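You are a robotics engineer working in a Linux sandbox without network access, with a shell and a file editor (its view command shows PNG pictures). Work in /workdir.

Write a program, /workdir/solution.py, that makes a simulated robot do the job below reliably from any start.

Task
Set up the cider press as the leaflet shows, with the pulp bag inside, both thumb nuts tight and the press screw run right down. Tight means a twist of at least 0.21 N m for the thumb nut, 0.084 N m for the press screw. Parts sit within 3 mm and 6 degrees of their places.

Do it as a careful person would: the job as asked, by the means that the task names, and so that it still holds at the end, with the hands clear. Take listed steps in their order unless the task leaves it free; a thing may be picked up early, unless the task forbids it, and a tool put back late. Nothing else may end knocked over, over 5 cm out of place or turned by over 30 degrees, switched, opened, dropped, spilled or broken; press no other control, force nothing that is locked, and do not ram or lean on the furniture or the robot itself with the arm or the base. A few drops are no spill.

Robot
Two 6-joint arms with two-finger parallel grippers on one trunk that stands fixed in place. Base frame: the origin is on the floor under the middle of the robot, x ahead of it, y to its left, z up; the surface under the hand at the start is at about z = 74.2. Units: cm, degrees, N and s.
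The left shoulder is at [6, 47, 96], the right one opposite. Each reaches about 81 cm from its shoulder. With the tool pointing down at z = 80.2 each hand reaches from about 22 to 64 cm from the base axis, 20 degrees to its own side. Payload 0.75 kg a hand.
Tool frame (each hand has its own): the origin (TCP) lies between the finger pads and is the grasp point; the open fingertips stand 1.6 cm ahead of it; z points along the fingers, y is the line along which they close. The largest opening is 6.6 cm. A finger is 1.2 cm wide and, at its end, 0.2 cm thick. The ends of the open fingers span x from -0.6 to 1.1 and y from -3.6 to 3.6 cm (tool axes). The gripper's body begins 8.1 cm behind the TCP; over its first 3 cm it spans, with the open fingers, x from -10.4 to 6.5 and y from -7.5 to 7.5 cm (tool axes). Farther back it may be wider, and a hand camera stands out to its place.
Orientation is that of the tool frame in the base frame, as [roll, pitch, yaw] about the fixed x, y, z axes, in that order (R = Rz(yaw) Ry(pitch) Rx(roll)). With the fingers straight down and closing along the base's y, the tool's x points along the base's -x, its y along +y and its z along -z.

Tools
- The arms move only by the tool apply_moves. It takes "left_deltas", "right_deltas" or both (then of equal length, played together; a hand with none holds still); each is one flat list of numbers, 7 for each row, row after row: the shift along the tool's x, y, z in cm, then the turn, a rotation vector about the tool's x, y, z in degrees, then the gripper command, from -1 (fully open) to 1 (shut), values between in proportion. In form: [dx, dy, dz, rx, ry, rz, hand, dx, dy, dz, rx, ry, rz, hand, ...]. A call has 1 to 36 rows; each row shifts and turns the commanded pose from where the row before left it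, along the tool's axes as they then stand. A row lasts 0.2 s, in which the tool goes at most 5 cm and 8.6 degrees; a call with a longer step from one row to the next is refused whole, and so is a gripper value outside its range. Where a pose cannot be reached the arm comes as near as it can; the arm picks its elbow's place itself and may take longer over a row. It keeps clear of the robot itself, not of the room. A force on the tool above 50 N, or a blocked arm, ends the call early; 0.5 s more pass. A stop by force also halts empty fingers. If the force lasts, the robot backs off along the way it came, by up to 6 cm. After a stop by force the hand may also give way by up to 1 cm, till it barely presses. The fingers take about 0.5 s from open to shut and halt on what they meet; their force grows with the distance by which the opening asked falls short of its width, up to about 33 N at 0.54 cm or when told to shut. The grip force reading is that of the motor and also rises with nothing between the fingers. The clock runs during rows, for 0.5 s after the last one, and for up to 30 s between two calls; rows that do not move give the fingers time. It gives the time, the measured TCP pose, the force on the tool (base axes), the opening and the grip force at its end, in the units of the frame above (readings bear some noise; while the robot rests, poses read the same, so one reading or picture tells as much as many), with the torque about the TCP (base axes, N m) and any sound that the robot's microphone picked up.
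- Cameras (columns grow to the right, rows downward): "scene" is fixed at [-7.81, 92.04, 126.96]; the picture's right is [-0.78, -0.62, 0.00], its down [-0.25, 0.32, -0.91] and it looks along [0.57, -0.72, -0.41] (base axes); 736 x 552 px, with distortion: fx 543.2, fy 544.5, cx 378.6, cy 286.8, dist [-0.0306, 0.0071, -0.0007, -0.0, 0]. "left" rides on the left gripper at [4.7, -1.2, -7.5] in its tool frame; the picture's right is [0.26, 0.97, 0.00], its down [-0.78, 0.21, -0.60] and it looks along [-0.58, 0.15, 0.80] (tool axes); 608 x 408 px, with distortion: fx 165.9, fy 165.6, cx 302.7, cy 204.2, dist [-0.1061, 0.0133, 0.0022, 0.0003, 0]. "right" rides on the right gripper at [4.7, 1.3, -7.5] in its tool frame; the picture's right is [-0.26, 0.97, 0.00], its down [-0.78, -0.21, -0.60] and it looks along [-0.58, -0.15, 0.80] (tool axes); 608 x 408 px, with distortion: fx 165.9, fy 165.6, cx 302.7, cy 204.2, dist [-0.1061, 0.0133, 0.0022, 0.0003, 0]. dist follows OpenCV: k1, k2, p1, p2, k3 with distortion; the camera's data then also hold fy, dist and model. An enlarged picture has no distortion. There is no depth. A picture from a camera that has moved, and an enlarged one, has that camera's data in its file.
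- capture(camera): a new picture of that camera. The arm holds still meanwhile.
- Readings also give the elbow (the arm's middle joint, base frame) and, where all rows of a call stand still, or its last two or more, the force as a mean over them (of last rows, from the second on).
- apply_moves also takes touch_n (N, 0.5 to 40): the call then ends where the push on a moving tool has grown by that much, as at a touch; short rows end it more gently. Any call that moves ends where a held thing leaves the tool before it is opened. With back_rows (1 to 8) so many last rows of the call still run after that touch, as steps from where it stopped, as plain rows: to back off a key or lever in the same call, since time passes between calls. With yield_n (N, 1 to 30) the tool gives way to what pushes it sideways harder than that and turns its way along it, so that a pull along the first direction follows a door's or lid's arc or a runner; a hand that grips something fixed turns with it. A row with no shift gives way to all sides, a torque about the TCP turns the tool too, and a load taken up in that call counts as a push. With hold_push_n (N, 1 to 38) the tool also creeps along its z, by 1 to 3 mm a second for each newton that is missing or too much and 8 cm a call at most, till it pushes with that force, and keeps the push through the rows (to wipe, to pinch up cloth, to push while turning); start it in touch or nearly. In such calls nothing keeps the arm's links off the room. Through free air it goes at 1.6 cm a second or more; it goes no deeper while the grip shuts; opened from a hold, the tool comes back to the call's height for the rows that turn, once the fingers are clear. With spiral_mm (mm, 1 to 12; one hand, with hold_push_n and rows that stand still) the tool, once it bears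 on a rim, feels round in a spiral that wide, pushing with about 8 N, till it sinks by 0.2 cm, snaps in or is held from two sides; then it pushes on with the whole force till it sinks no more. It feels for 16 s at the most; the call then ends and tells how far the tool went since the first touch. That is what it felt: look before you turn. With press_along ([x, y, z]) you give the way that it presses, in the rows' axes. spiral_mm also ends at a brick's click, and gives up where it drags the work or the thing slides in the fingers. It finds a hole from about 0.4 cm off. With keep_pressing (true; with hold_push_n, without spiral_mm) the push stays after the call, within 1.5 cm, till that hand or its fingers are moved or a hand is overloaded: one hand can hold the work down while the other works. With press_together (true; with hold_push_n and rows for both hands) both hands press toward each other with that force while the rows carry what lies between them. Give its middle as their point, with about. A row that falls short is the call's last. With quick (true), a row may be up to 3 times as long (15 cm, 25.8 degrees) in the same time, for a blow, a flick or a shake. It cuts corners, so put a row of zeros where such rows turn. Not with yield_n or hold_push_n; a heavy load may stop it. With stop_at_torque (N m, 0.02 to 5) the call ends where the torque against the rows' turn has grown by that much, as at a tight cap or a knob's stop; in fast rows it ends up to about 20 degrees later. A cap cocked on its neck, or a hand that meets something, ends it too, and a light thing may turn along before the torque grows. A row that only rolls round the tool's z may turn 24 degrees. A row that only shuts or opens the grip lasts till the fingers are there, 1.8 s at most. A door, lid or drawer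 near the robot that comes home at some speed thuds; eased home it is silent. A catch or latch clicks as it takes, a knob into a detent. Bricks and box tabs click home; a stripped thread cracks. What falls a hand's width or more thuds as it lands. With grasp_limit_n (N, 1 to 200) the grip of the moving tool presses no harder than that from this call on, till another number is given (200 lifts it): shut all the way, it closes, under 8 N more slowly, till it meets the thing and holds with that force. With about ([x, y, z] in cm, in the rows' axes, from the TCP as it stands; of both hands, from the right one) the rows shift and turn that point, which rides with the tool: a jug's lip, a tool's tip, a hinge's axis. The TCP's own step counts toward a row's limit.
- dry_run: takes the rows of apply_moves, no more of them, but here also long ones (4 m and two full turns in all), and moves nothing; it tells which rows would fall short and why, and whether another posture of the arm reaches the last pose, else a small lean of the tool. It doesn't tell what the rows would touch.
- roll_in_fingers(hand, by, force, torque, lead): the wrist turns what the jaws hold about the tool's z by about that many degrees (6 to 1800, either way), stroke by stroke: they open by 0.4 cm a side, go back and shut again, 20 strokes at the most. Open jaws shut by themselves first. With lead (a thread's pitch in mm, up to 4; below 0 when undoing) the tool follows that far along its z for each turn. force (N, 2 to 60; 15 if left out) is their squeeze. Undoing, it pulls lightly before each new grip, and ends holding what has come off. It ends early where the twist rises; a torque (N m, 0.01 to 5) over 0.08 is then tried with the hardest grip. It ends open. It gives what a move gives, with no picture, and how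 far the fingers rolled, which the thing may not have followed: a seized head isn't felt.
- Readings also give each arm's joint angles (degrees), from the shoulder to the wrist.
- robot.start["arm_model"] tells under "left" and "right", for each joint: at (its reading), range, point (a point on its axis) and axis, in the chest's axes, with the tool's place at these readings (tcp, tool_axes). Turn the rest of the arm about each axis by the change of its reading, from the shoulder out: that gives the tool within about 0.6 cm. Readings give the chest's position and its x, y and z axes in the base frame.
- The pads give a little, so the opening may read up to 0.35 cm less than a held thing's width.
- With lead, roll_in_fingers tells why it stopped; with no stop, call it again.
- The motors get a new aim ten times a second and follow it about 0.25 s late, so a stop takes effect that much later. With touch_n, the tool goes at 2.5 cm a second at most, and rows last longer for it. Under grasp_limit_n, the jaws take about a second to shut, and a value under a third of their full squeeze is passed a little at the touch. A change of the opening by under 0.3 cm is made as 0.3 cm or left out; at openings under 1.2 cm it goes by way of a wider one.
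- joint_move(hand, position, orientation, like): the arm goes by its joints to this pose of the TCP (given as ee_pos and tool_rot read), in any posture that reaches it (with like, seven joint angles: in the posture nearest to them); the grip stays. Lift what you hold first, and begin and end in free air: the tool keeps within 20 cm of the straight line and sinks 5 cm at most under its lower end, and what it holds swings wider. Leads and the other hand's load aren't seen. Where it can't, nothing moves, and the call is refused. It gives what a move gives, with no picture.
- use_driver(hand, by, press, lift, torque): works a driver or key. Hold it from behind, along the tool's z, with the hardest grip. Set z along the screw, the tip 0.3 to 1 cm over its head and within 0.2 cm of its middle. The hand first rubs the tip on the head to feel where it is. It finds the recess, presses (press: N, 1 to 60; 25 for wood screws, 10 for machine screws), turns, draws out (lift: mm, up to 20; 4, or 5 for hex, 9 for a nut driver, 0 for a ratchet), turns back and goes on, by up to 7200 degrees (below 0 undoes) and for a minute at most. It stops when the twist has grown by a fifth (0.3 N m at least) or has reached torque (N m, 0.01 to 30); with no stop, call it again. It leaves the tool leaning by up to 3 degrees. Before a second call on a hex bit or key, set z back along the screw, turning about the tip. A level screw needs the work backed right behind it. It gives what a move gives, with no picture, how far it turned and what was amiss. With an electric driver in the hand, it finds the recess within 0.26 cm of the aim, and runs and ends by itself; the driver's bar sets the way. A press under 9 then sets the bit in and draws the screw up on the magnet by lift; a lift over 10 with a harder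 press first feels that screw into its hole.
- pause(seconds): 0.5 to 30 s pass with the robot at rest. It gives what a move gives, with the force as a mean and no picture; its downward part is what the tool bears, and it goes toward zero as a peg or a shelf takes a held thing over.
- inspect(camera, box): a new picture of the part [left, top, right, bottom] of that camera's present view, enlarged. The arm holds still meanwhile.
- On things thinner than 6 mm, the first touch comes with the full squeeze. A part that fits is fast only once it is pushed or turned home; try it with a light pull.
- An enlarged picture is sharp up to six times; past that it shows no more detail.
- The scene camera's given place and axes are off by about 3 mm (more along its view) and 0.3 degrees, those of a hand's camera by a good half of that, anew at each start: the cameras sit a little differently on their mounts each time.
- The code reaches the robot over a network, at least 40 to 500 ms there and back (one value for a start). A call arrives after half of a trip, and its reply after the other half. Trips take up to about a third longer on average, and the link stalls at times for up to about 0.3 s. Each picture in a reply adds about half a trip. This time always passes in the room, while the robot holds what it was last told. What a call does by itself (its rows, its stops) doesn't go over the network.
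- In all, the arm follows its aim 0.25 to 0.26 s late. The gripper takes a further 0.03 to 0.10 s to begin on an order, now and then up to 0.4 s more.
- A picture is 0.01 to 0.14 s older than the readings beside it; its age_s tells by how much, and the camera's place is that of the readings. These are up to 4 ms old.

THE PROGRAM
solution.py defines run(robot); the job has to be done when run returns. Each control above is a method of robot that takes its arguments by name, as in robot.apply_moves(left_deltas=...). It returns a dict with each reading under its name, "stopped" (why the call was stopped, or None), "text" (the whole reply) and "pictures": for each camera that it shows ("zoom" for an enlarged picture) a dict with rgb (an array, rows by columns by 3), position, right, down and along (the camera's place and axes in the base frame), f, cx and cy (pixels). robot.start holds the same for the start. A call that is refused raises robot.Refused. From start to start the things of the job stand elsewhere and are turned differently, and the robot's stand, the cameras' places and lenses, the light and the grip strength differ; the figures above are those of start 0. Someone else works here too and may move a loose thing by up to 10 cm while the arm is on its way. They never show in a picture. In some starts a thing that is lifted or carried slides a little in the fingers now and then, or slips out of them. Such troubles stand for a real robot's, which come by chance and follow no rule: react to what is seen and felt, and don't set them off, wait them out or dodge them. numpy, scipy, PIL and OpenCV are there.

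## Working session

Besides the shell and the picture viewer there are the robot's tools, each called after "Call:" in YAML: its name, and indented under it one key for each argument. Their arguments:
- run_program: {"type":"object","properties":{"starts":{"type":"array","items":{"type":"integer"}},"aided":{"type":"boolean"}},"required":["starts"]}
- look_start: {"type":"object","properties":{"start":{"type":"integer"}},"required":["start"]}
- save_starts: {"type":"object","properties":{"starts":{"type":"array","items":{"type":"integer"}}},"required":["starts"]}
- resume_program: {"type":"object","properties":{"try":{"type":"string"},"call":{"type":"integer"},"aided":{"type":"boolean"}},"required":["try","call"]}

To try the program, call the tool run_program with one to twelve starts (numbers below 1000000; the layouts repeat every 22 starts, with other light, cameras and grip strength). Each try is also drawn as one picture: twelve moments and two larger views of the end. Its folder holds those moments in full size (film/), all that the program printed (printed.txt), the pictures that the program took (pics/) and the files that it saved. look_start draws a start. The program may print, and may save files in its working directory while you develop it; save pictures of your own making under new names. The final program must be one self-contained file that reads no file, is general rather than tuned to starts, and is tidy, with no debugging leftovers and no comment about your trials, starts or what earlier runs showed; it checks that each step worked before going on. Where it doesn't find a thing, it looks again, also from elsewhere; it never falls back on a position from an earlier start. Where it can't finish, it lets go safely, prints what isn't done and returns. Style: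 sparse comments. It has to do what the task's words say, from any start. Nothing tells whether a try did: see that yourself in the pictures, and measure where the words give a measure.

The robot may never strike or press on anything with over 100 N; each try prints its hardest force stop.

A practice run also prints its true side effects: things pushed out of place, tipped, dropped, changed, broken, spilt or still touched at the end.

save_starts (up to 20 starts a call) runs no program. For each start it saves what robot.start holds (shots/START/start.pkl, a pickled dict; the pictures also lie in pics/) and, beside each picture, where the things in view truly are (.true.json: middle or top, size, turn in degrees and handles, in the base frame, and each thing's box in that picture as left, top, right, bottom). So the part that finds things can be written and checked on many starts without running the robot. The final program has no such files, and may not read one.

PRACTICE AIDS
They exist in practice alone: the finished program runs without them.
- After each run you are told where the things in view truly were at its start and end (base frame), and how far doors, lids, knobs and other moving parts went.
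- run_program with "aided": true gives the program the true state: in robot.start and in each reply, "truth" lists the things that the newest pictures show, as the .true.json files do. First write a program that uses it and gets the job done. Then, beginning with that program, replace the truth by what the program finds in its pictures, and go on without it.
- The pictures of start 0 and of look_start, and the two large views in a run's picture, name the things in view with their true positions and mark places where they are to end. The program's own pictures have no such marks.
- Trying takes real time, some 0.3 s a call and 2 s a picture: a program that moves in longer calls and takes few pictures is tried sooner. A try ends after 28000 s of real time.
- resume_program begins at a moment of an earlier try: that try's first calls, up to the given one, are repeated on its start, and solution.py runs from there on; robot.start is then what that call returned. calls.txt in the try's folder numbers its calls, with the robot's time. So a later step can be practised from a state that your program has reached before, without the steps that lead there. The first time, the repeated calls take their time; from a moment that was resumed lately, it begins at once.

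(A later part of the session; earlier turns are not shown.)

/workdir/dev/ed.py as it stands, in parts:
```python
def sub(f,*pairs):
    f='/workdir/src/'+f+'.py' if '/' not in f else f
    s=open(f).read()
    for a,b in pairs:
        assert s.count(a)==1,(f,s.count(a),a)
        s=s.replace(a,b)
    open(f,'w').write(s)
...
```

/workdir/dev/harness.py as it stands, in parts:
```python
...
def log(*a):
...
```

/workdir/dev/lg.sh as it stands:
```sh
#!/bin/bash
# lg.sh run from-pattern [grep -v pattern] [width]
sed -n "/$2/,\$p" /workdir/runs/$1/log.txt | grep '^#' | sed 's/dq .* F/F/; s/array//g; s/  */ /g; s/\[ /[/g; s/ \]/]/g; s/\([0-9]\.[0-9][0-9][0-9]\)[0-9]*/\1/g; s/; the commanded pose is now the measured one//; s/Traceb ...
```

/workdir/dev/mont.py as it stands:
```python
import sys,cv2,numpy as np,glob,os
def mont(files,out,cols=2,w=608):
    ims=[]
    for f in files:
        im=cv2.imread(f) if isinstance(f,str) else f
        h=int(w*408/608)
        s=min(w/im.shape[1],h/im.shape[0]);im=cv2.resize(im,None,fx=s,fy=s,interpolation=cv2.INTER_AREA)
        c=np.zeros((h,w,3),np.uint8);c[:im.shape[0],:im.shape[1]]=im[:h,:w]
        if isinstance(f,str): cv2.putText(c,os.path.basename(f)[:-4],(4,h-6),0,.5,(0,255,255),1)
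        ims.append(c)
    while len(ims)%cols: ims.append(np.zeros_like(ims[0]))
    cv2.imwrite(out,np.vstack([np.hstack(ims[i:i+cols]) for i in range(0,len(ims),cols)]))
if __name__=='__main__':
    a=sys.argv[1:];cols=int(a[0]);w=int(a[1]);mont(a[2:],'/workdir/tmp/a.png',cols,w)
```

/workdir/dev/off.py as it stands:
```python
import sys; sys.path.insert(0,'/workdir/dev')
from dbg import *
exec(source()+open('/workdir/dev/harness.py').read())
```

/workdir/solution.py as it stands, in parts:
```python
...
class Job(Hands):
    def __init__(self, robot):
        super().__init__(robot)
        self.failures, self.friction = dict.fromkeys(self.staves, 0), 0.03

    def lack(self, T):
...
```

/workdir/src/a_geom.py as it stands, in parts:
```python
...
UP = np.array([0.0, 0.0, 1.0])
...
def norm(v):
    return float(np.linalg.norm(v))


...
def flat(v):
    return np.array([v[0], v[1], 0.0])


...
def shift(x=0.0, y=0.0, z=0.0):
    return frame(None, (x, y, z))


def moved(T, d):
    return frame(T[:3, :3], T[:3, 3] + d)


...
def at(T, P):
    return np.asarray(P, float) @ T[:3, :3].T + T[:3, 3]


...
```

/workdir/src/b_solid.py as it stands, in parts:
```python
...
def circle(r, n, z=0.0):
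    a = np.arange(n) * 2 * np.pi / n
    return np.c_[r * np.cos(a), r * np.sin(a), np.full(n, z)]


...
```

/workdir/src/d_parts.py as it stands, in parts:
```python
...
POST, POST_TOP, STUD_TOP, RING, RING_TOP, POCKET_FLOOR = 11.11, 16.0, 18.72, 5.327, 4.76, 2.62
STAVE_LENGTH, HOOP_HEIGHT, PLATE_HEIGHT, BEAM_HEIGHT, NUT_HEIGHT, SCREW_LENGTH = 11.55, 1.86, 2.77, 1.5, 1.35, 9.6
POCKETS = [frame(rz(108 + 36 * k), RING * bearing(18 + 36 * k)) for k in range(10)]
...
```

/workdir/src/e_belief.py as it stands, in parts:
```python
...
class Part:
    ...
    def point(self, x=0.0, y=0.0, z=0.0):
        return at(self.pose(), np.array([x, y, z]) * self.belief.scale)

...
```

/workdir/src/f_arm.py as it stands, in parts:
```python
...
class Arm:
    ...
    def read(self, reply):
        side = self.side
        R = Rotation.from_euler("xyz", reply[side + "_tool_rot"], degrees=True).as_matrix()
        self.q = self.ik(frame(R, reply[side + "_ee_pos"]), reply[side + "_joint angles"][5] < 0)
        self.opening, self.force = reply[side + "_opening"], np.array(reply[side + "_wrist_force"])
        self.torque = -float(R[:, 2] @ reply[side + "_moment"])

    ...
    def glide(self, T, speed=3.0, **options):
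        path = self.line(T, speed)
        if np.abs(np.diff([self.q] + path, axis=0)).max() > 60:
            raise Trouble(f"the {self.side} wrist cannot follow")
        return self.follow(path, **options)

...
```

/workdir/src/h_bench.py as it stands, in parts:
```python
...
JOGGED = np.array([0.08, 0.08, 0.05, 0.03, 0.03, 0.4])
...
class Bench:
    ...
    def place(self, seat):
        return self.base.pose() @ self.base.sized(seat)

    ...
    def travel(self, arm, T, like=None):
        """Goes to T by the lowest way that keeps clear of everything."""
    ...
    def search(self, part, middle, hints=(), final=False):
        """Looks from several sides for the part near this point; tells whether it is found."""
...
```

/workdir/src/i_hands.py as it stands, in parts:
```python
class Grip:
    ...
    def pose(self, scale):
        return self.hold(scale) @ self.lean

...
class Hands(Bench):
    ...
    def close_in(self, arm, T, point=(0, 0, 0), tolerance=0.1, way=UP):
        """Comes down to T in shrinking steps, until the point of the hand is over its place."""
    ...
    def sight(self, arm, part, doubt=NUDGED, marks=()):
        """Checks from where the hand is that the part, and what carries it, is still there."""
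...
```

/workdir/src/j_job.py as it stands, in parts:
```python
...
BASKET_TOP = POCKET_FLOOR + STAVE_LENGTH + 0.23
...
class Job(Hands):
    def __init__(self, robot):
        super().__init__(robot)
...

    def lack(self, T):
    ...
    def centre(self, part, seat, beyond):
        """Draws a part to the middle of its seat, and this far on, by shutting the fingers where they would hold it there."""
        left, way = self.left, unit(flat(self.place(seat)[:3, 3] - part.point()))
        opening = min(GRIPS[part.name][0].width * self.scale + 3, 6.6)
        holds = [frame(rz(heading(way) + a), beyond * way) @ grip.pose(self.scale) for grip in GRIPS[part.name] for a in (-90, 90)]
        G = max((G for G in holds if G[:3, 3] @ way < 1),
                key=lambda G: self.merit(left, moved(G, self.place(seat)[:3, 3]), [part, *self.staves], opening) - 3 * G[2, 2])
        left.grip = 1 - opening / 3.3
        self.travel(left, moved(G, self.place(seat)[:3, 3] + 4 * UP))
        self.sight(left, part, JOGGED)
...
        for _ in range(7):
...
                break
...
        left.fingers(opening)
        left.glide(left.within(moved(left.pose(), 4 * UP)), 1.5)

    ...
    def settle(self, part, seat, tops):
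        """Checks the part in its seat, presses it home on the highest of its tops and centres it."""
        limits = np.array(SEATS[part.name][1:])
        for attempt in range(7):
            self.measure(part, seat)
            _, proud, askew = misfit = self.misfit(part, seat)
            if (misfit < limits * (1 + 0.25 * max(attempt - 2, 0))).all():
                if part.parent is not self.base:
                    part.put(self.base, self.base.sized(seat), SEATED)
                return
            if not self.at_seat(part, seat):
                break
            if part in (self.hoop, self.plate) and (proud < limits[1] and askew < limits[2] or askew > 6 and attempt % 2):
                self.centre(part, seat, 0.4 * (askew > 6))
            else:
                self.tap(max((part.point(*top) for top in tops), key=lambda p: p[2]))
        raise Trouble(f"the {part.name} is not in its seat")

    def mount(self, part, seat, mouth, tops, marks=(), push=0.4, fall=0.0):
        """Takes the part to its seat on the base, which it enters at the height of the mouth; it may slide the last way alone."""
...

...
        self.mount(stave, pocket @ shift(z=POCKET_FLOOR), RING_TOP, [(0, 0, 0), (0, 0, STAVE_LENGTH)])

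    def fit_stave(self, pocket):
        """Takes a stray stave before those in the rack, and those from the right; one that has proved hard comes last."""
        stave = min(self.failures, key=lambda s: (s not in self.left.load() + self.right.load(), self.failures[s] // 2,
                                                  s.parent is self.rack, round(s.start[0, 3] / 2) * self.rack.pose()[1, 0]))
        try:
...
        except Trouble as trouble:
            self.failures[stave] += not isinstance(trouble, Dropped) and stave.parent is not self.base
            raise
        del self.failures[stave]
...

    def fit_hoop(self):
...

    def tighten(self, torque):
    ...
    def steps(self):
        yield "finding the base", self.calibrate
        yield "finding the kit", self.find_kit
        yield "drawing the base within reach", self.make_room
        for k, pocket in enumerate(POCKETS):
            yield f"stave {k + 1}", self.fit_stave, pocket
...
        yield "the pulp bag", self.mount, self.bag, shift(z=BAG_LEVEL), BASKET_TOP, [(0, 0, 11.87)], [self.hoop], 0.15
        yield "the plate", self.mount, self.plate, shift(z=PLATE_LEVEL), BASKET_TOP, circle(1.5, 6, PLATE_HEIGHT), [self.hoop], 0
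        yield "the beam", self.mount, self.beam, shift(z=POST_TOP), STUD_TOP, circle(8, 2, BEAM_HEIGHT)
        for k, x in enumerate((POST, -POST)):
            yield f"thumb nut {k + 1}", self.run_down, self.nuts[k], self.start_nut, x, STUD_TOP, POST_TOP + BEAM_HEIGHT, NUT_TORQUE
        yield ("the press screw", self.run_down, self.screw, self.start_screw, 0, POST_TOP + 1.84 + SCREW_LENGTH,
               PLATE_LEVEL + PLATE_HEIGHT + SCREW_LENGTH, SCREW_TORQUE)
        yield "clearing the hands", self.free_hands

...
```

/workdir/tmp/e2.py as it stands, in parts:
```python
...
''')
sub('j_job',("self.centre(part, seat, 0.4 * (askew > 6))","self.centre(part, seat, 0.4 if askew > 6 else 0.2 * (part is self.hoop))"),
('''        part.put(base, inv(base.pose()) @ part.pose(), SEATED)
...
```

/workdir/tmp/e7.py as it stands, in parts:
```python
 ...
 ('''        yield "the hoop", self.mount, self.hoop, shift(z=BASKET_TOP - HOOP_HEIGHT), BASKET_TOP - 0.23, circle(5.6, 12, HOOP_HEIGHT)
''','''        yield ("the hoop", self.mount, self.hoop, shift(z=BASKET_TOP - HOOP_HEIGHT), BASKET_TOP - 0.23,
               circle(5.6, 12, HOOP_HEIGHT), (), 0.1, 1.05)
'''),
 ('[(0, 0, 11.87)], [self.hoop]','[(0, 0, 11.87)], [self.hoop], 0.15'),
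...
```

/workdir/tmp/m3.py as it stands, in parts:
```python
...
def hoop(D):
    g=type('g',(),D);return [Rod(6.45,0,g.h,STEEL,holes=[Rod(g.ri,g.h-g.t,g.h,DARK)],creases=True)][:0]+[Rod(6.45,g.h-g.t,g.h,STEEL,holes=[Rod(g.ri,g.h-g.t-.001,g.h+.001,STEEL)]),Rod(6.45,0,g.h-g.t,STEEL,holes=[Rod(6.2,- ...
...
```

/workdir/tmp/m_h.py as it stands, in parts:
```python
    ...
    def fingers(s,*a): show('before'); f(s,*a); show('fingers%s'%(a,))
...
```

```bash
cd /workdir && cat dev/ed.py && python3 - <<'E'
import sys; sys.path.insert(0,'dev')
from ed import *
sub('j_job',
('''        self.failures, self.friction = dict.fromkeys(self.staves, 0), 0.03
''','''        self.failures, self.basket, self.hooped, self.friction = dict.fromkeys(self.staves, 0), [], False, 0.03
'''),
('''        left.grip = 1 - opening / 3.3
        self.travel(left, moved(G, self.place(seat)[:3, 3] + 4 * UP))
        self.sight(left, part, JOGGED)
        self.close_in(left, moved(G, self.place(seat)[:3, 3] + 2.2 * UP), tolerance=0.2)
        self.close_in(left, moved(G, self.place(seat)[:3, 3]), (0, 0, 1), 0.06)
        left.fingers(0, 10)
        left.fingers(opening)
''','''        left.grip = 1 - opening / 3.3
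        self.travel(left, moved(G, self.place(seat)[:3, 3] + 4 * UP))
        self.sight(left, part, JOGGED)
        T, lead = moved(G, self.place(seat)[:3, 3]), np.zeros(3)
        self.close_in(left, moved(T, 2.2 * UP), tolerance=0.2)
        self.close_in(left, T, (0, 0, 1), 0.08)
        left.fingers(0, 12)
        for _ in range(7):
            miss = flat(at(T, UP) - at(left.pose(), UP))
            log("centre", miss, lead, left.force, left.opening)
            if norm(miss) < 0.08 or norm(lead) > 1.5:
                break
            lead += 0.8 * miss
            left.glide(moved(T, lead), 0.5, free=False)
        left.relax()
        left.fingers(opening)
'''),
('''0.4 if askew > 6 else 0.2 * (part is self.hoop))''','''0.4 * (askew > 6))'''),
('''    def fit_stave(self, pocket):
''','''    def seat_stave(self, stave, pocket):
        self.mount(stave, pocket @ shift(z=POCKET_FLOOR), RING_TOP, [(0, 0, 0), (0, 0, STAVE_LENGTH)])

    def fit_stave(self, pocket):
'''),
('''            self.mount(stave, pocket @ shift(z=POCKET_FLOOR), RING_TOP, [(0, 0, 0), (0, 0, STAVE_LENGTH)])
        except''','''            self.seat_stave(stave, pocket)
        except'''),
('''        del self.failures[stave]
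''','''        del self.failures[stave]
        self.basket.append(stave)

    def fit_hoop(self):
        """A hoop that had to go back to the table may have drawn a stave out, so the staves are checked again then."""
        if self.hooped and self.hoop.point()[2] < self.table + 3:
            for stave, pocket in zip(self.basket, POCKETS):
                self.seat_stave(stave, pocket)
        self.hooped = True
        self.mount(self.hoop, shift(z=BASKET_TOP - HOOP_HEIGHT), BASKET_TOP, circle(5.6, 12, HOOP_HEIGHT), (), 0.08, 1.1)
'''),
('''        yield ("the hoop", self.mount, self.hoop, shift(z=BASKET_TOP - HOOP_HEIGHT), BASKET_TOP - 0.23,
               circle(5.6, 12, HOOP_HEIGHT), (), 0.1, 1.05)
''','''        yield "the hoop", self.fit_hoop
'''))
E
dev/lg.sh 035_start118 'STAGE hoop' 'close_in\|trial\|score' 200 | awk '!/ ob / || !seen[$1]++' | head -75; ls runs/035_start118/ob/06[45]*.jpg | xargs -n1 basename | tr '\n' ' '
```

```text
def sub(f,*pairs):
    f='/workdir/src/'+f+'.py' if '/' not in f else f
    s=open(f).read()
    for a,b in pairs:
        assert s.count(a)==1,(f,s.count(a),a)
        s=s.replace(a,b)
    open(f,'w').write(s)
def span(f,a,b,new):
    f='/workdir/src/'+f+'.py' if '/' not in f else f
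    s=open(f).read();i=s.index(a);j=s.index(b,i+1) if b else len(s)
    open(f,'w').write(s[:i]+new+s[j:])
#637 t1111 STAGE hoop True cpu 128
#637 t1111 fetch bag left -0.019 False
#637 t1111 pick left bag [0. 0. 11.03] tilt 15.170 cant 0.0 cost 0.6 -0.019
#638 t1116 mv l 10 [58.33 28.84 91.95] err [0.09 -0.13 -0.08] F [0. -0. 1.] 
#639 t1116 ob 344 l f354 bag 0.71 [0.01 -0.02 -0.01 -0.05 -0.05 0.02] TE[-0.76 -0.36 0.47] tilt 0/0
#640 t1117 mv l 4 [58.24 28.93 89.56] err [-0. -0.05 -0.26] F [1. 0. 0.] 
#641 t1118 mv l 2 [58.24 28.92 89.31] err [-0. -0.06 0.09] F [1. -1. 1.] 
#642 t1118 ob 345 l f327 bag 0.74 [0.03 -0.04 0.01 -0.01 -0.01 -0.03] TE[-0.74 -0.39 0.47] tilt 0/0
#643 t1120 mv l 4 [58.37 28.9 87.73] err [0.1 -0.07 0.11] F [1. 0. 1.] 
#644 t1122 mv l 3 [58.29 29.07 87.06] err [0.03 0.1 0.03] F [-1. 0. -0.] 
#645 t1123 grip bag 2.11 1.994
#646 t1127 mv l 11 [52.52 31.04 87.46] err [-0.08 0.04 -0.38] F [5. -2. -4.] 
#647 t1130 mv l 10 [52.32 31.17 90.32] err [-0.21 0.13 -0.64] F [1. 0. -8.] 
#647 t1130 goal bag -0.640
#649 t1141 mv l 47 [39.93 14.34 104.06] err [-0.38 -0.05 0.05] F [3. -3. -4.] 
#650 t1141 ob 346 l f295 bag 0.39 [0. -0. -0. -0. -0. 0.] TE[-2.06 1.7 -0.02] tilt 24/1 base 0.86 [-0.02 -0.01 0.03 -0.01 -0. 0.02] TE[-0.76 -0.24 0.13] tilt 0/0 hoop 0.96 [-0.02 0.01 0.02 0.15 0.2 0.
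#651 t1141 follow_slide 0.821 TE[-0.59 -0.51 0.47] tilt 24/38
#651 t1141 slid bag 0.385 0.821 [-6.83 -0.24 -0.08 0.72 -37.64 -1.81]
#651 t1141 goal bag -1.698
#653 t1168 mv l 51 [39.31 14.63 103.65] err [-0.02 0.28 -0.51] F [3. -3. -5.] 
#654 t1168 ob 347 l f409 bag 0.73 [0.04 -0.18 0.02 -1.09 -0.42 1.16] TE[-1.15 -0.11 0.18] tilt 14/1 base 0.87 [0.03 -0.01 0.02 -0.01 -0.02 -0.04] TE[-0.74 -0.24 0.14] tilt 0/0 hoop 0.00 [0.03 -0.01 0.
#655 t1171 mv l 5 [39.37 14.38 104.05] err [-0.04 0.07 0.2] F [-2. 4. -6.] 
#656 t1173 mv l 5 [39.43 14.26 103.37] err [0.01 -0.04 0.12] F [-0. 0. -4.] 
#657 t1173 ob 348 l f407 bag 0.76 [0.09 -0.07 0.01 -0.54 -0.62 0.83] TE[-1.16 -0.13 0.21] tilt 14/1 base 0.89 [0. -0.02 0.01 -0.01 -0.01 0.01] TE[-0.74 -0.25 0.15] tilt 0/0 hoop 0.00 [0. -0.02 0.01 -0
#658 t1175 mv l 4 [39.49 14.35 103.19] err [0.03 0.08 0.04] F [-3. 3. -7.] 
#659 t1177 mv l 5 [39.49 14.32 102.56] err [0.03 0.05 0.] F [-0. 0. -4.] 
#660 t1180 mv l 10 [39.7 14.17 101.65] err [0.24 -0.1 0.39] F [0. -0. 2.] 
#660 t1180 lower bag 0 11.886 12.386 [-0.24 0.1 0.01 0.41 0.56 -0.06] [0.2 -0.5 1.5]
#661 t1182 ! apply_moves stopped in row 9 (left hand): the force on the tool changed by as much as was asked; the commanded pose now lies on the row's line, as far along as the tool got
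#661 t1182 mv l 59 [39.75 14.16 101.37] err [0.29 -0.11 11.] F [-2. 2. -1.] stopped in row 9 (left hand): the force on the tool changed by as much as was asked; the commanded pose now lies on the row'
#661 t1182 seated bag 11.626 [-0.29 0.11 0.03 0.54 1.26 -0.11] [-2.4 2.1 -1.]
#662 t1185 mv l 8 [39.36 14.18 103.1] err [-0.11 -0.09 -0.16] F [-1. 2. -6.] 
#663 t1185 ob 349 l f407 bag 0.71 [-0.01 -0.03 -0.01 -0.19 0.17 0.48] TE[-1.17 -0.11 0.19] tilt 13/1 base 0.92 [-0.03 -0.04 0.01 -0. 0.01 0.04] TE[-0.76 -0.28 0.16] tilt 0/0 hoop 0.00 [-0.02 -0.04 0.0
#664 t1187 mv l 4 [39.53 14.24 103.36] err [0.11 0. -0.51] F [1. -1. -6.] 
#665 t1189 mv l 4 [39.43 14.27 102.85] err [0.02 0.03 -0.42] F [3. -3. -5.] 
#666 t1189 ob 350 l f407 bag 0.80 [-0. 0.02 0. 0.18 0.12 0.5] TE[-1.14 -0.1 0.13] tilt 13/1 base 0.90 [0.02 -0. 0.02 -0.01 -0.01 -0.] TE[-0.75 -0.28 0.17] tilt 0/0 hoop 0.00 [0.01 -0. 0.02 -0.01 -0.02
#667 t1191 mv l 4 [39.4 14.24 102.75] err [0.01 -0.03 -0.43] F [2. -4. -4.] 
#668 t1192 mv l 3 [39.41 14.25 102.55] err [0.02 -0.01 -0.03] F [3. -3. -5.] 
#669 t1195 mv l 9 [39.68 14.4 101.58] err [0.28 0.14 0.3] F [1. 1. -1.] 
#669 t1195 lower bag 1 11.807 12.386 [-0.28 -0.14 0.02 0.15 0.78 -0.13] [1. 1. -0.7]
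#670 t1198 ! apply_moves stopped in row 9 (left hand): the force on the tool changed by as much as was asked; the commanded pose now lies on the row's line, as far along as the tool got
#670 t1198 mv l 59 [39.75 14.41 101.43] err [0.35 0.15 11.04] F [-3. 3. 0.] stopped in row 9 (left hand): the force on the tool changed by as much as was asked; the commanded pose now lies on the row'
#670 t1198 seated bag 11.681 [-0.35 -0.14 0.04 0.52 1.71 0.22] [-2.6 2.9 0.5]
#672 t1201 mv l 6 [39.78 14.4 105.24] err [0.09 -0.04 -0.19] F [1. -0. -1.] 
#673 t1201 ob 351 l f555 bag 0.25 [0.03 0.01 -0. -0. -0.03 0.04] TE[0.98 -0.96 -9.1] tilt 43/0 base 0.73 [0.03 0.01 -0. -0. -0.03 0.04] TE[-0.75 -0.27 0.16] tilt 0/0
#673 t1201 check_seat bag 0 0.25 0.878 [0. 0. 0.]
#674 t1207 mv l 24 [42.27 14.44 100.61] err [0.17 0.08 -0.13] F [-2. 2. -1.] 
#675 t1207 ob 352 l f348 bag 0.13 [0.02 0.02 0.01 0.01 -0.01 -0.02] TE[0.99 -0.96 -9.09] tilt 43/0 base 0.58 [0.02 0.02 0.01 0.01 -0.01 -0.02] TE[-0.74 -0.26 0.17] tilt 0/0
#675 t1207 check_seat bag 1 0.129 0.648 [0. 0. 0.]
#676 t1210 mv l 5 [42.15 13.97 101.26] err [-0.17 -0.19 0.04] F [-2. 3. -1.] 
#678 t1214 mv l 11 [30.79 6.74 104.68] err [-0.03 0.01 -0.01] F [-1. 4. -2.] 
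#680 t1217 mv l 13 [33.09 22.92 98.56] err [-0.1 0.05 0.04] F [2. -2. -0.] 
#682 t1221 mv l 12 [48.48 21.31 98.54] err [0.11 0.04 -0.37] F [-3. 1. -0.] 
#683 t1221 guesses [0.18, 0.18, 0.17, 0.17, 0.05, 0.05, 0.05, 0.04]
#683 t1221 search bag 1.550 [40.77 14.89 93.87] [-0.11 0.15 0.98]
#683 t1221 found bag TE[1.21 -0.01 2.23] tilt 43/11
#683 t1221 MISHAP Trouble('the bag is not in its seat') mount:2369>settle:2359 
#684 t1239 mv l 16 [25.71 35.11 108.53] err [-0.3 0.11 0.19] F [1. -0. 2.] 
#685 t1242 mv l 13 [32.21 10.19 110.31] err [0.28 -0.22 -0.24] F [-1. 4. -1.] 
#686 t1242 ob 353 l f309 base 0.87 [-0. -0.01 0.02 0. -0.03 0.17] TE[-0.77 -0.22 0.18] tilt 0/0
#686 t1242 fetch bag left -0.072 False
#686 t1242 pick left bag [0. 0. 11.03] tilt 25.669 cant 0.0 cost 0.6 -0.072
#687 t1246 mv l 7 [40.2 16.82 105.7] err [-0.01 0.32 -0.12] F [3. -3. 0.] 
#688 t1246 ob 354 l f344 bag 0.20 [0. 0. 0. 0. 0. 0.] TE[1.21 -0.01 2.23] tilt 43/11
#688 t1246 MISHAP Trouble('the bag is not where it was') mount:2365>fetch:2124>pick:1746>sight:1720 
#689 t1250 mv l 15 [25.77 34.91 108.39] err [-0.23 -0.09 0.05] F [1. -2. 1.] 
#690 t1253 mv l 9 [39.81 16.64 111.25] err [0.2 -0.11 -0.5] F [-2. 1. -2.] 
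#691 t1253 ob 355 l f308 base 0.67 [0.02 0.05 0.02 -0. -0.02 -0.19] TE[-0.76 -0.17 0.18] tilt 0/0
#692 t1256 mv l 6 [42.64 15.13 101.18] err [0.02 0.12 -0.06] F [1. 0. 1.] 
#694 t1260 mv l 14 [33.88 8.98 99.6] err [-0.05 -0.1 -0.01] F [-1. -0. 1.] 
#696 t1264 mv l 15 [33.36 23.69 98.58] err [0.01 0.13 0.05] F [-1. 0. 1.] 
#698 t1268 mv l 12 [48.63 22.3 98.9] err [0.07 0.09 -0.03] F [-3. 1. -1.] 
#699 t1268 guesses [0.17, 0.14, 0.14, 0.14, 0.04, 0.03, 0.02, 0.02]
#699 t1268 search bag -inf [40.82 14.93 93.87] [0.18 -0.05 0.98]
#699 t1268 found bag False
0642_345.jpg 0650_346.jpg 0651_slide.jpg 0654_347.jpg 0657_348.jpg 
```

```bash
cd /workdir && python3 dev/mont.py 2 760 runs/035_start118/ob/{0642_345,0650_346,0651_slide,0657_348}.jpg; grep -h "grip bag\|slid bag" runs/03[25]_*/log.txt | cut -c1-70 | sed 's/\([0-9]\.[0-9][0-9]\)[0-9]*/\1/g' | awk '{$1=$2="";print}' | tr '\n' ';'; cat tmp/v5.py
```

```text
  grip bag 2.02 1.88;  grip bag 1.98 1.83;  grip bag 1.92 1.80;  grip bag 2.04 1.86;  grip bag 2.18 1.99;  grip bag 2.04 1.92;  slid bag 0.39 0.89 [ -2.38 -0;  grip bag 1.91 1.82;  grip bag 1.91 1.82;  slid bag 0.36 0.52 [ -3.66 -1.;  slid bag 0.53 0.61 [ 0.64 -0.93;  slid bag 0.44 0.50 [ 0.6 -0.92;  grip bag 2.14 1.99;  grip bag 2.12 1.99;  grip bag 1.96 1.83;  slid bag 0.58 0.76 [-0.86 -0.21 0.35 0.99 -;  grip bag 2.2 1.98;  slid bag 0.60 0.63 [-0.24 -0.03;  grip bag 2.06 1.89;  grip bag 2.02 1.92;  grip bag 2.2 2.02;  grip bag 1.97 1.83;  grip bag 2.02 1.86;  grip bag 2.09 1.98;  grip bag 2.15 1.96;  slid bag 0.31 0.80 [ -2.75 -0. 1.23;  grip bag 1.99 1.86;  grip bag 2.04 1.85;  grip bag 2.07 1.94;  grip bag 1.94 1.82;  grip bag 2.11 1.99;  slid bag 0.38 0.82 [ -6.83 -0;  grip bag 2.04 1.88;  grip bag 2.07 1.88;  grip bag 2.07 1.88;exec(open('/workdir/dev/off.py').read())
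import glob,re
log=lambda *a:None
Belief.observe=_obs
F=[]
for lf in sorted(glob.glob('/workdir/runs/02[789]_*/log.txt')+glob.glob('/workdir/runs/03*_*/log.txt')):
    for l in open(lf):
        m=re.match(r'#(\d+) t\d+ slid (\w+) ([\d.]+) ([\d.]+)',l)
        if m and (m[2]=='screw')==int(sys.argv[1]): F+=[(f,l.strip()) for f in sorted(glob.glob(lf[:-7]+'ob/%04d_*.pkl'%int(m[1])))[:1]]
        m=re.match(r'#(\d+) t\d+ +ob (\d+) l f\d+ beam ([\d.]+).*base',l)
        if m and sys.argv[1]=='0' and '032_start95' in lf and float(m[3])<.88 and int(m[1])<800: F+=[(lf[:-7]+'ob/%04d_%03d.pkl'%(int(m[1]),int(m[2])),l.strip()[:110])]
ims=[]
for i,(f,l) in enumerate(F):
    belief,arm,view,parts,a,k=load(f);part=parts[0]
    if part.parent not in belief.arms or part.name not in sys.argv[2:] and sys.argv[2:]: continue
    J=Hands.__new__(Hands);J.belief=belief;J.screw=part if part.name=='screw' else None;T=part.local();t0=time.time()
    part.parent.ahead=0 if part.name=='stave' else 1.05
    def pic(*a): view.T=arm.camera();return view
    arm.picture=pic
    sh=_slide.__defaults__[0](J,arm,part,parts[1:])
    print(i,f.split('/')[3][9:],re.sub(r'(\.\d\d)\d+',r'\1',l)[10:85],'=> %.2f'%sh,gap(T,part.local()),'tilt %.0f'%angle(part.pose()[:3,2],UP),'%.0fs'%(time.time()-t0),flush=True)
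    im=dbg.overlay(view,belief.trace(arm,view,parts).values(),1.5);[cv2.circle(im,tuple(int(1.5*v) for v in uv),2,(0,255,0),-1) for uv in np.clip(view.project(part.body()),-999,999)];cv2.putText(im,str(i),(4,60),0,2,(0,0,255),3);ims.append(cv2.resize(im,(260,175),interpolation=cv2.INTER_AREA))
ims+=[ims[0]*0]*(-len(ims)%7)
cv2.imwrite('/workdir/tmp/a%s.png'%sys.argv[1],np.vstack([np.hstack(ims[i:i+7]) for i in range(0,len(ims),7)]))
```

View /workdir/tmp/a.png

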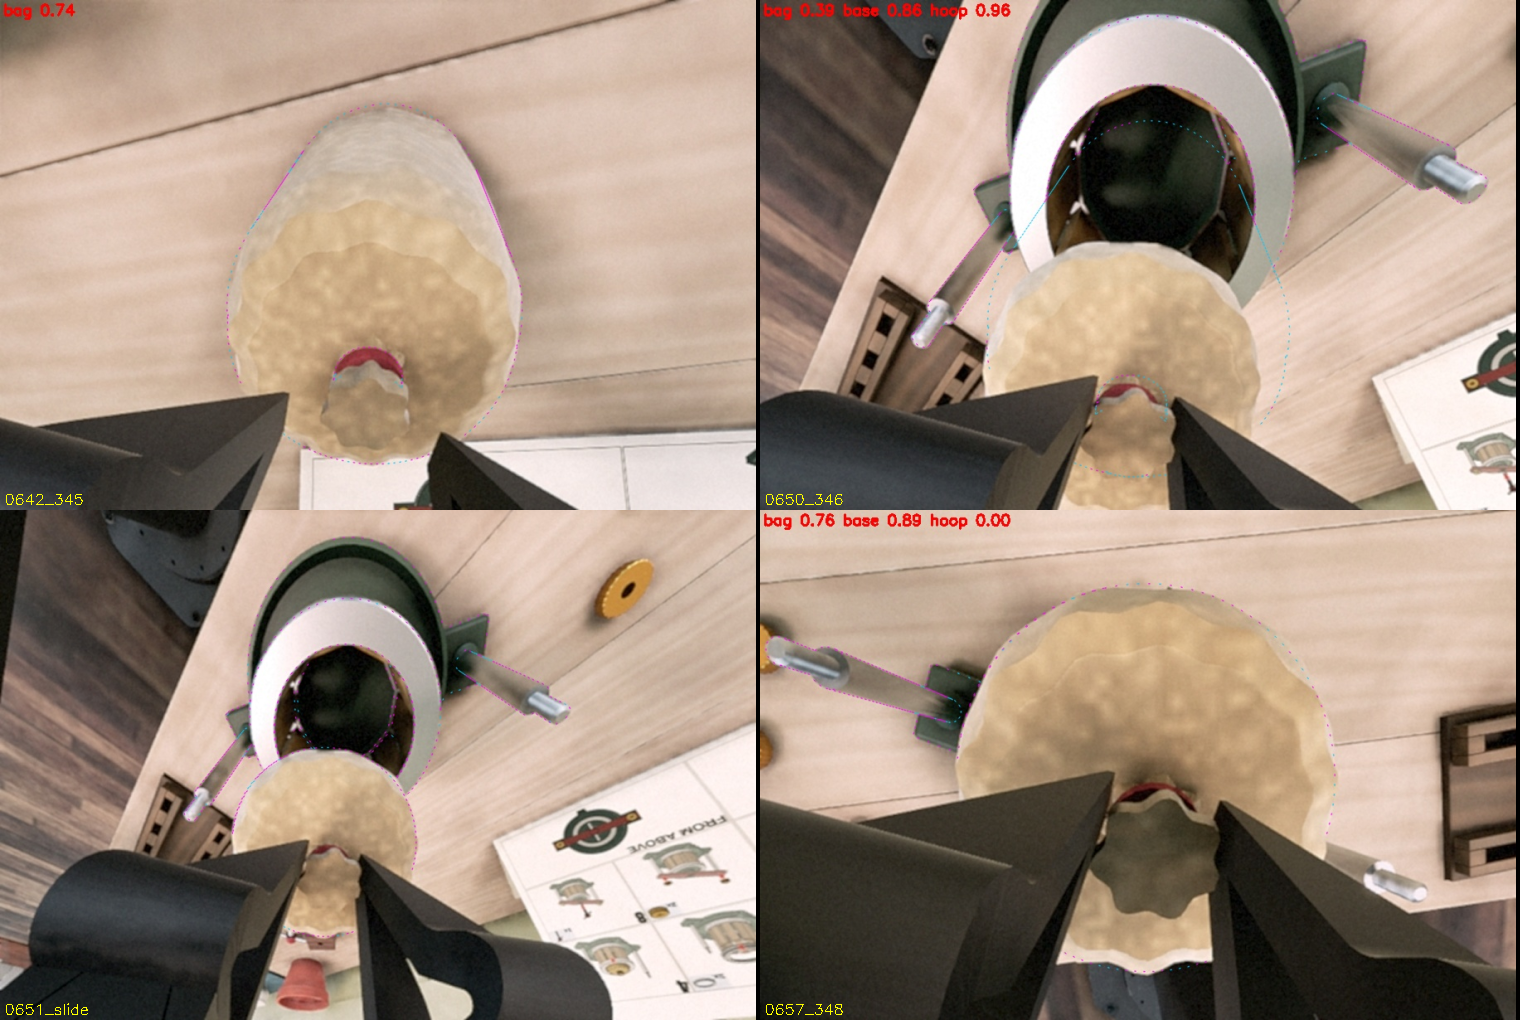

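```bash
cd /workdir && cat > tmp/w2.py <<'E'
import glob,re
for f in sorted(glob.glob('/workdir/runs/02[789]_*/log.txt')+glob.glob('/workdir/runs/03[25]_*/log.txt')):
    L=open(f).read().split('\n')
    for i,l in enumerate(L):
        if ' grip bag' in l:
            tilt=[re.search(r'tilt ([\d.]+)',m)[1][:4] for m in L[max(0,i-25):i] if ' pick ' in m][-1:]
            mv=[];p0=[float(v) for v in re.search(r'\[(.*?)\]',[m for m in L[:i] if ' mv ' in m][-1])[1].split()]
            for m in L[i+1:i+14]:
                if ' mv ' in m:
                    b=[[float(v) for v in x.split()] for x in re.findall(r'\[(.*?)\]',m)]
                    d=[a-c for a,c in zip(b[0],p0)]
                    if abs(d[2])<8: mv.append('%.0f/%.1f F%.0f,%.0f'%((d[0]**2+d[1]**2)**.5,d[2],(b[-1][0]**2+b[-1][1]**2)**.5,b[-1][2]))
                if ' ob ' in m and ' bag ' in m:
                    t=re.search(r'bag ([\d.]+).*?tilt (\S+)',m); print(f.split('/')[3][1:].replace('_start',':'),tilt,mv,t and t.groups()); break
E
python3 tmp/w2.py | tr -d "'"
```

```text
28:12 [15.5] [6/0.0 F4,-6, 7/3.4 F1,-8] (0.79, 1/1)
28:13 [15.1] [0/2.4 F1,-9] (0.89, 1/1)
28:15 [15.1] [0/2.9 F0,-5] (0.76, 1/1)
28:36 [15.2] [9/-0.0 F4,-6, 9/3.3 F1,-8] (0.65, 1/0)
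28:36 [15.2] [2/2.6 F4,-5] (0.81, 1/2)
28:38 [15.3] [0/2.5 F0,-7] (0.72, 1/1)
28:39 [30.5] [15/0.5 F5,-5, 16/3.1 F1,-10] (0.40, 17/1)
28:41 [15.2] [9/0.2 F4,-4, 9/3.4 F2,-9] (0.82, 1/2)
29:34 [15.2] [6/0.0 F4,-6, 6/3.5 F0,-6] (0.64, 1/2)
29:35 [15.2] [0/2.5 F1,-7] (0.87, 1/1)
29:37 [15.0] [0/3.1 F1,-6] (0.83, 1/2)
29:40 [30.1] [15/0.0 F4,-6, 15/3.2 F1,-7] (0.72, 1/2)
29:58 [30.2] [9/0.2 F4,-4, 10/3.5 F1,-8] (0.74, 0/1)
29:58 [15.2] [0/2.8 F1,-7] (0.84, 2/2)
29:60 [15.1] [0/2.5 F1,-8] (0.84, 1/1)
29:63 [15.1] [9/0.0 F5,-7, 9/3.4 F1,-7] (0.82, 1/1)
32:105 [30.2] [15/0.1 F3,-5, 15/3.2 F1,-7] (0.80, 2/2)
32:88 [30.0] [6/-0.0 F5,-5, 5/2.5 F1,-9] (0.70, 1/2)
32:89 [15.2] [6/0.3 F5,-3, 6/3.7 F1,-3] (0.79, 1/1)
32:90 [0.12] [0/3.3 F2,-6] (0.91, 1/1)
32:92 [30.1] [15/0.2 F4,-6, 15/3.2 F0,-10] (0.71, 2/2)
32:93 [15.1] [3/0.4 F7,-5, 3/2.9 F0,-9] (0.40, 12/1)
32:94 [15.2] [6/0.0 F4,-7, 7/3.3 F1,-8] (0.76, 1/2)
32:95 [30.6] [15/0.5 F3,-1, 15/3.5 F1,-5] (0.37, 19/1)
32:96 [52.2] [0/2.6 F1,-7] (0.69, 1/1)
32:96 [15.0] [6/0.1 F5,-7, 6/3.5 F1,-8] (0.74, 1/1)
32:97 [15.4] [9/0.2 F4,-6, 9/3.6 F1,-7] (0.58, 3/2)
32:98 [30.2] [6/0.0 F5,-6, 7/2.5 F0,-9] (0.61, 1/2)
32:99 [14.7] [1/2.3 F1,-9] (0.80, 1/1)
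35:100 [15.1] [6/0.3 F4,-5, 6/3.8 F1,-5] (0.84, 1/1)
35:101 [15.2] [0/2.6 F0,-8] (0.91, 1/2)
35:102 [15.2] [9/0.5 F4,-3, 9/3.9 F1,-5] (0.67, 0/1)
35:103 [14.8] [1/2.7 F0,-8] (0.86, 1/2)
35:104 [15.2] [0/2.7 F1,-6] (0.76, 1/1)
35:106 [30.0] [12/-0.3 F5,-7, 13/2.6 F1,-9] (0.31, 15/1)
35:107 [15.1] [9/0.0 F4,-5, 9/3.4 F2,-8] (0.85, 1/2)
35:112 [0.31] [0/3.0 F1,-10] (0.88, 1/0)
35:113 [30.2] [12/0.1 F3,-6, 12/3.5 F0,-7] (0.75, 1/1)
35:117 [30.1] [14/0.1 F4,-7, 15/3.1 F1,-9] (0.79, 3/3)
35:118 [15.1] [6/0.4 F5,-4, 6/3.3 F1,-8] (0.39, 24/1)
35:127 [30.0] [15/0.3 F3,-6, 15/3.7 F1,-8] (0.70, 1/2)
35:127 [30.2] [] (0.73, 1/2)
35:127 [30.1] [] (0.70, 0/1)
```

```bash
cd /workdir && dev/lg.sh 035_start106 'STAGE kit' 'close_in\|trial\|score\| mv \| ob ' 150 | sed '/STAGE tow/q' | grep "tow\|  !\| ! \|base at\|rim" | sed 's/apply_moves stopped in.*limit at/STOP/; s/(the readings.*//' | head -24; for r in runs/03[25]_*; do echo -n "$(basename $r | sed 's/_start/:/') "; grep towed $r/log.txt | tr -d '[]' | awk '{p+=$5; f+=sqrt($7*$7+$8*$8); z+=$9; if($6>l)l=$6; n++} END{if(n)printf "pull %.0f F %.0f Fz %.0f lag %.1f; ", p/n,f/n,z/n,l}'; done
```

```text
#131 t262 tow (-126, 90, 0) 23 [46.14 18.14 74.91] [('left', 'beam', ([40.96, 44.01])), ('left', 'plate', ([51. , 50.98]))]
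#185 t346 rim 2.09
#186 t347 ! STOP 53 N 
#186 t347 towed 1 18.0 0.752 [-2. 2.9 0.] 2.08 [-0.17 1.23 1.4 -0.91]
#193 t357 base at [57.7 0.27 74.89] -95.180 -96.731 21.715
#193 t357 tow (-126, 90, 0) 23 [45.85 18.5 74.88] []
#203 t372 rim 2.05
#204 t373 ! STOP 54 N 
#204 t373 towed 1 18.0 0.895 [0.2 0.8 0.5] 2.04 [0.06 1.61 1.45 -1.03]
#211 t384 base at [57.46 0.5 74.89] -95.278 -96.821 21.400
#211 t384 tow (-126, 90, 0) 23 [45.64 18.74 74.87] []
#221 t399 rim 2.04
#222 t400 ! STOP 54 N 
#222 t400 towed 1 18.0 0.769 [-2.7 2.5 0.2] 2.04 [-0.13 1.43 1.18 -0.67]
#229 t410 base at [57.11 0.75 74.86] -95.546 -96.918 20.956
#229 t410 tow (-126, 90, 0) 22 [45.88 18.19 74.86] []
#239 t426 rim 1.98
#240 t427 towed 1 18.0 0.685 [26.5 -31.9 0.3] 1.99 [-0.08 1.17 1.21 -0.27]
#241 t428 ! STOP 58 N 
#241 t428 towed 3 26.229 2.172 [-1.7 1.5 -0.1] 1.95 [-0.11 3.6 3.34 -3.21]
#248 t438 base at [56.38 1.37 74.86] -95.753 -100.084 20.020
#248 t438 tow (-126, 90, 0) 21 [45.71 17.98 74.86] []
#258 t453 rim 1.93
#259 t454 ! STOP 50 N 
032:105 pull 22 F 20 Fz 0 lag 0.1; 032:88 pull 5 F 10 Fz -1 lag 0.0; 032:89 pull 9 F 8 Fz 1 lag 0.2; 032:90 pull 10 F 15 Fz -3 lag 0.1; 032:92 pull 14 F 15 Fz -2 lag 0.1; 032:93 pull 7 F 11 Fz -4 lag 0.0; 032:94 pull 10 F 12 Fz -1 lag 0.0; 032:95 pull 6 F 8 Fz -1 lag 0.1; 032:96 pull 15 F 18 Fz -3 lag 0.1; 032:97 pull 26 F 27 Fz -3 lag 0.3; 032:98 pull 21 F 27 Fz -2 lag 0.3; 032:99 pull 16 F 18 Fz -1 lag 0.2; 035:100 pull 14 F 17 Fz -0 lag 0.1; 035:101 pull 16 F 17 Fz -3 lag 0.2; 035:102 pull 23 F 24 Fz 20 lag 0.4; 035:103 pull 20 F 18 Fz -4 lag 0.4; 035:104 pull 18 F 23 Fz -1 lag 0.2; 035:106 pull 23 F 21 Fz -3 lag 2.6; 035:107 pull 6 F 7 Fz -1 lag 0.2; 035:112 pull 11 F 15 Fz -6 lag 0.1; 035:113 pull 11 F 10 Fz 1 lag 0.1; 035:117 pull 8 F 11 Fz -3 lag 0.0; 035:118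 pull 11 F 12 Fz -1 lag 0.1; 035:127 pull 8 F 8 Fz 1 lag 0.1; 
```

```bash
cd /workdir && for r in 102 104; do dev/lg.sh 035_start$r 'STAGE kit' 'close_in\|trial\|score\| mv \| ob ' 130 | grep "tow\|  !\| ! \|base at\|rim\|MISHAP" | head -17; done
```

```text
#116 t251 tow (-126, 90, 0) 29 [43.47 14.98 74.25] [('left', 'beam', ([26.03, 27.])), ('left', 'hoop', ([49. , 37.01])), ('left', 
#225 t445 rim 2.33
#226 t447 towed 1 18.0 0.022 [8.6 -13.4 19.8] 2.15 [-0.64 0.61 0.26 -0.46]
#227 t448 towed 3 18.265 0.036 [5.8 -11.1 25.8] 1.98 [-0.94 0.79 0.34 -1.08]
#228 t450 towed 5 18.701 0.070 [14.3 -20. 21.7] 2.08 [-0.86 0.46 0.16 -0.53]
#229 t451 towed 7 19.546 -0.091 [17. -25.1 17.6] 2.15 [-0.5 -0.05 -0.03 0.38]
#230 t453 towed 9 18.450 -0.139 [6.5 -12.7 21.] 2.06 [-0.36 -0.13 -0.4 0.17]
#231 t454 towed 11 16.773 0.192 [11.4 -19. 18.8] 1.99 [-0.42 0.24 -0.08 0.24]
#232 t456 towed 13 19.089 0.070 [11.4 -19.8 18.4] 1.91 [-0.49 -0.09 -0.5 0.97]
#233 t458 towed 15 19.938 0.043 [11.6 -20.8 16.8] 1.9 [-0.47 -0.31 -0.57 0.23]
#234 t459 towed 17 20.458 0.366 [12.8 -21. 20.] 1.89 [-0.44 0.3 -0.06 1.15]
#235 t461 towed 19 24.859 0.261 [11. -24. 20.3] 1.86 [-0.44 -0.17 -0.43 1.68]
#236 t462 towed 21 27.996 0.209 [12.5 -24.2 16.8] 1.8 [-0.45 -0.13 -0.32 2.19]
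#237 t464 towed 23 30.513 0.119 [12.4 -27.2 19.8] 1.75 [-0.46 -0.15 -0.85 2.56]
#238 t465 towed 25 31.945 0.090 [10.6 -25.8 23.5] 1.71 [-0.46 -0.33 -0.75 2.55]
#239 t467 towed 27 33.032 0.027 [12.2 -28.1 21.2] 1.65 [-0.44 -0.2 -0.95 2.84]
#240 t468 towed 28 33.365 -0.276 [10.3 -24.6 21.3] 1.65 [-0.44 -0.52 -1.38 2.42]
#125 t244 tow (-54, -90, 0) 19 [44.95 21.31 73.49] []
#135 t260 rim 1.77
#136 t261 towed 1 18.0 0.066 [21.7 -8.5 0.3] 1.8 [0.1 0.27 0.17 1.37]
#137 t262 towed 3 18.795 0.071 [22.4 -9.8 0.4] 1.86 [0.16 0.16 -0.03 1.72]
#138 t263 towed 5 19.651 -0.117 [22.3 -9.2 -0.4] 1.91 [0.23 0.02 0. 1.82]
#139 t264 towed 7 18.238 -0.064 [21.3 -8.3 0.3] 1.94 [0.26 -0.03 -0.16 2.04]
#140 t266 towed 9 17.460 -0.109 [20.9 -9. 0.5] 1.97 [0.25 -0.06 0.2 1.94]
#141 t267 towed 11 16.150 -0.027 [20.6 -8.9 -2.2] 2.0 [0.26 -0.04 0.15 1.4]
#142 t268 towed 13 15.815 0.081 [21.4 -7.5 0.4] 2.03 [0.24 0.17 0.26 0.81]
#143 t270 towed 15 16.790 -0.050 [21.4 -7.1 -3.3] 2.06 [0.22 0.01 0.13 0.25]
#144 t271 towed 17 16.187 0.211 [19.3 -8.2 -1.3] 2.06 [0.17 0.01 0.29 0.07]
#145 t272 towed 18 18.730 0.108 [25.6 -8. -1.5] 2.06 [0.14 0.05 0.24 -0.05]
#152 t282 base at [44.83 21.74 73.49] -168.834 -153.006 0.477
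#174 t316 STAGE tow True cpu 60
#653 t1149 MISHAP Trouble('the base is not where it was') mount:2367>lower:1851>look:1838>check_hold:1815 
#730 t1281 rim 0.747 [-2.4 0.1 20.1]
#804 t1418 ! apply_moves stopped in row 16 (left hand): the torque grew by the amount asked
```

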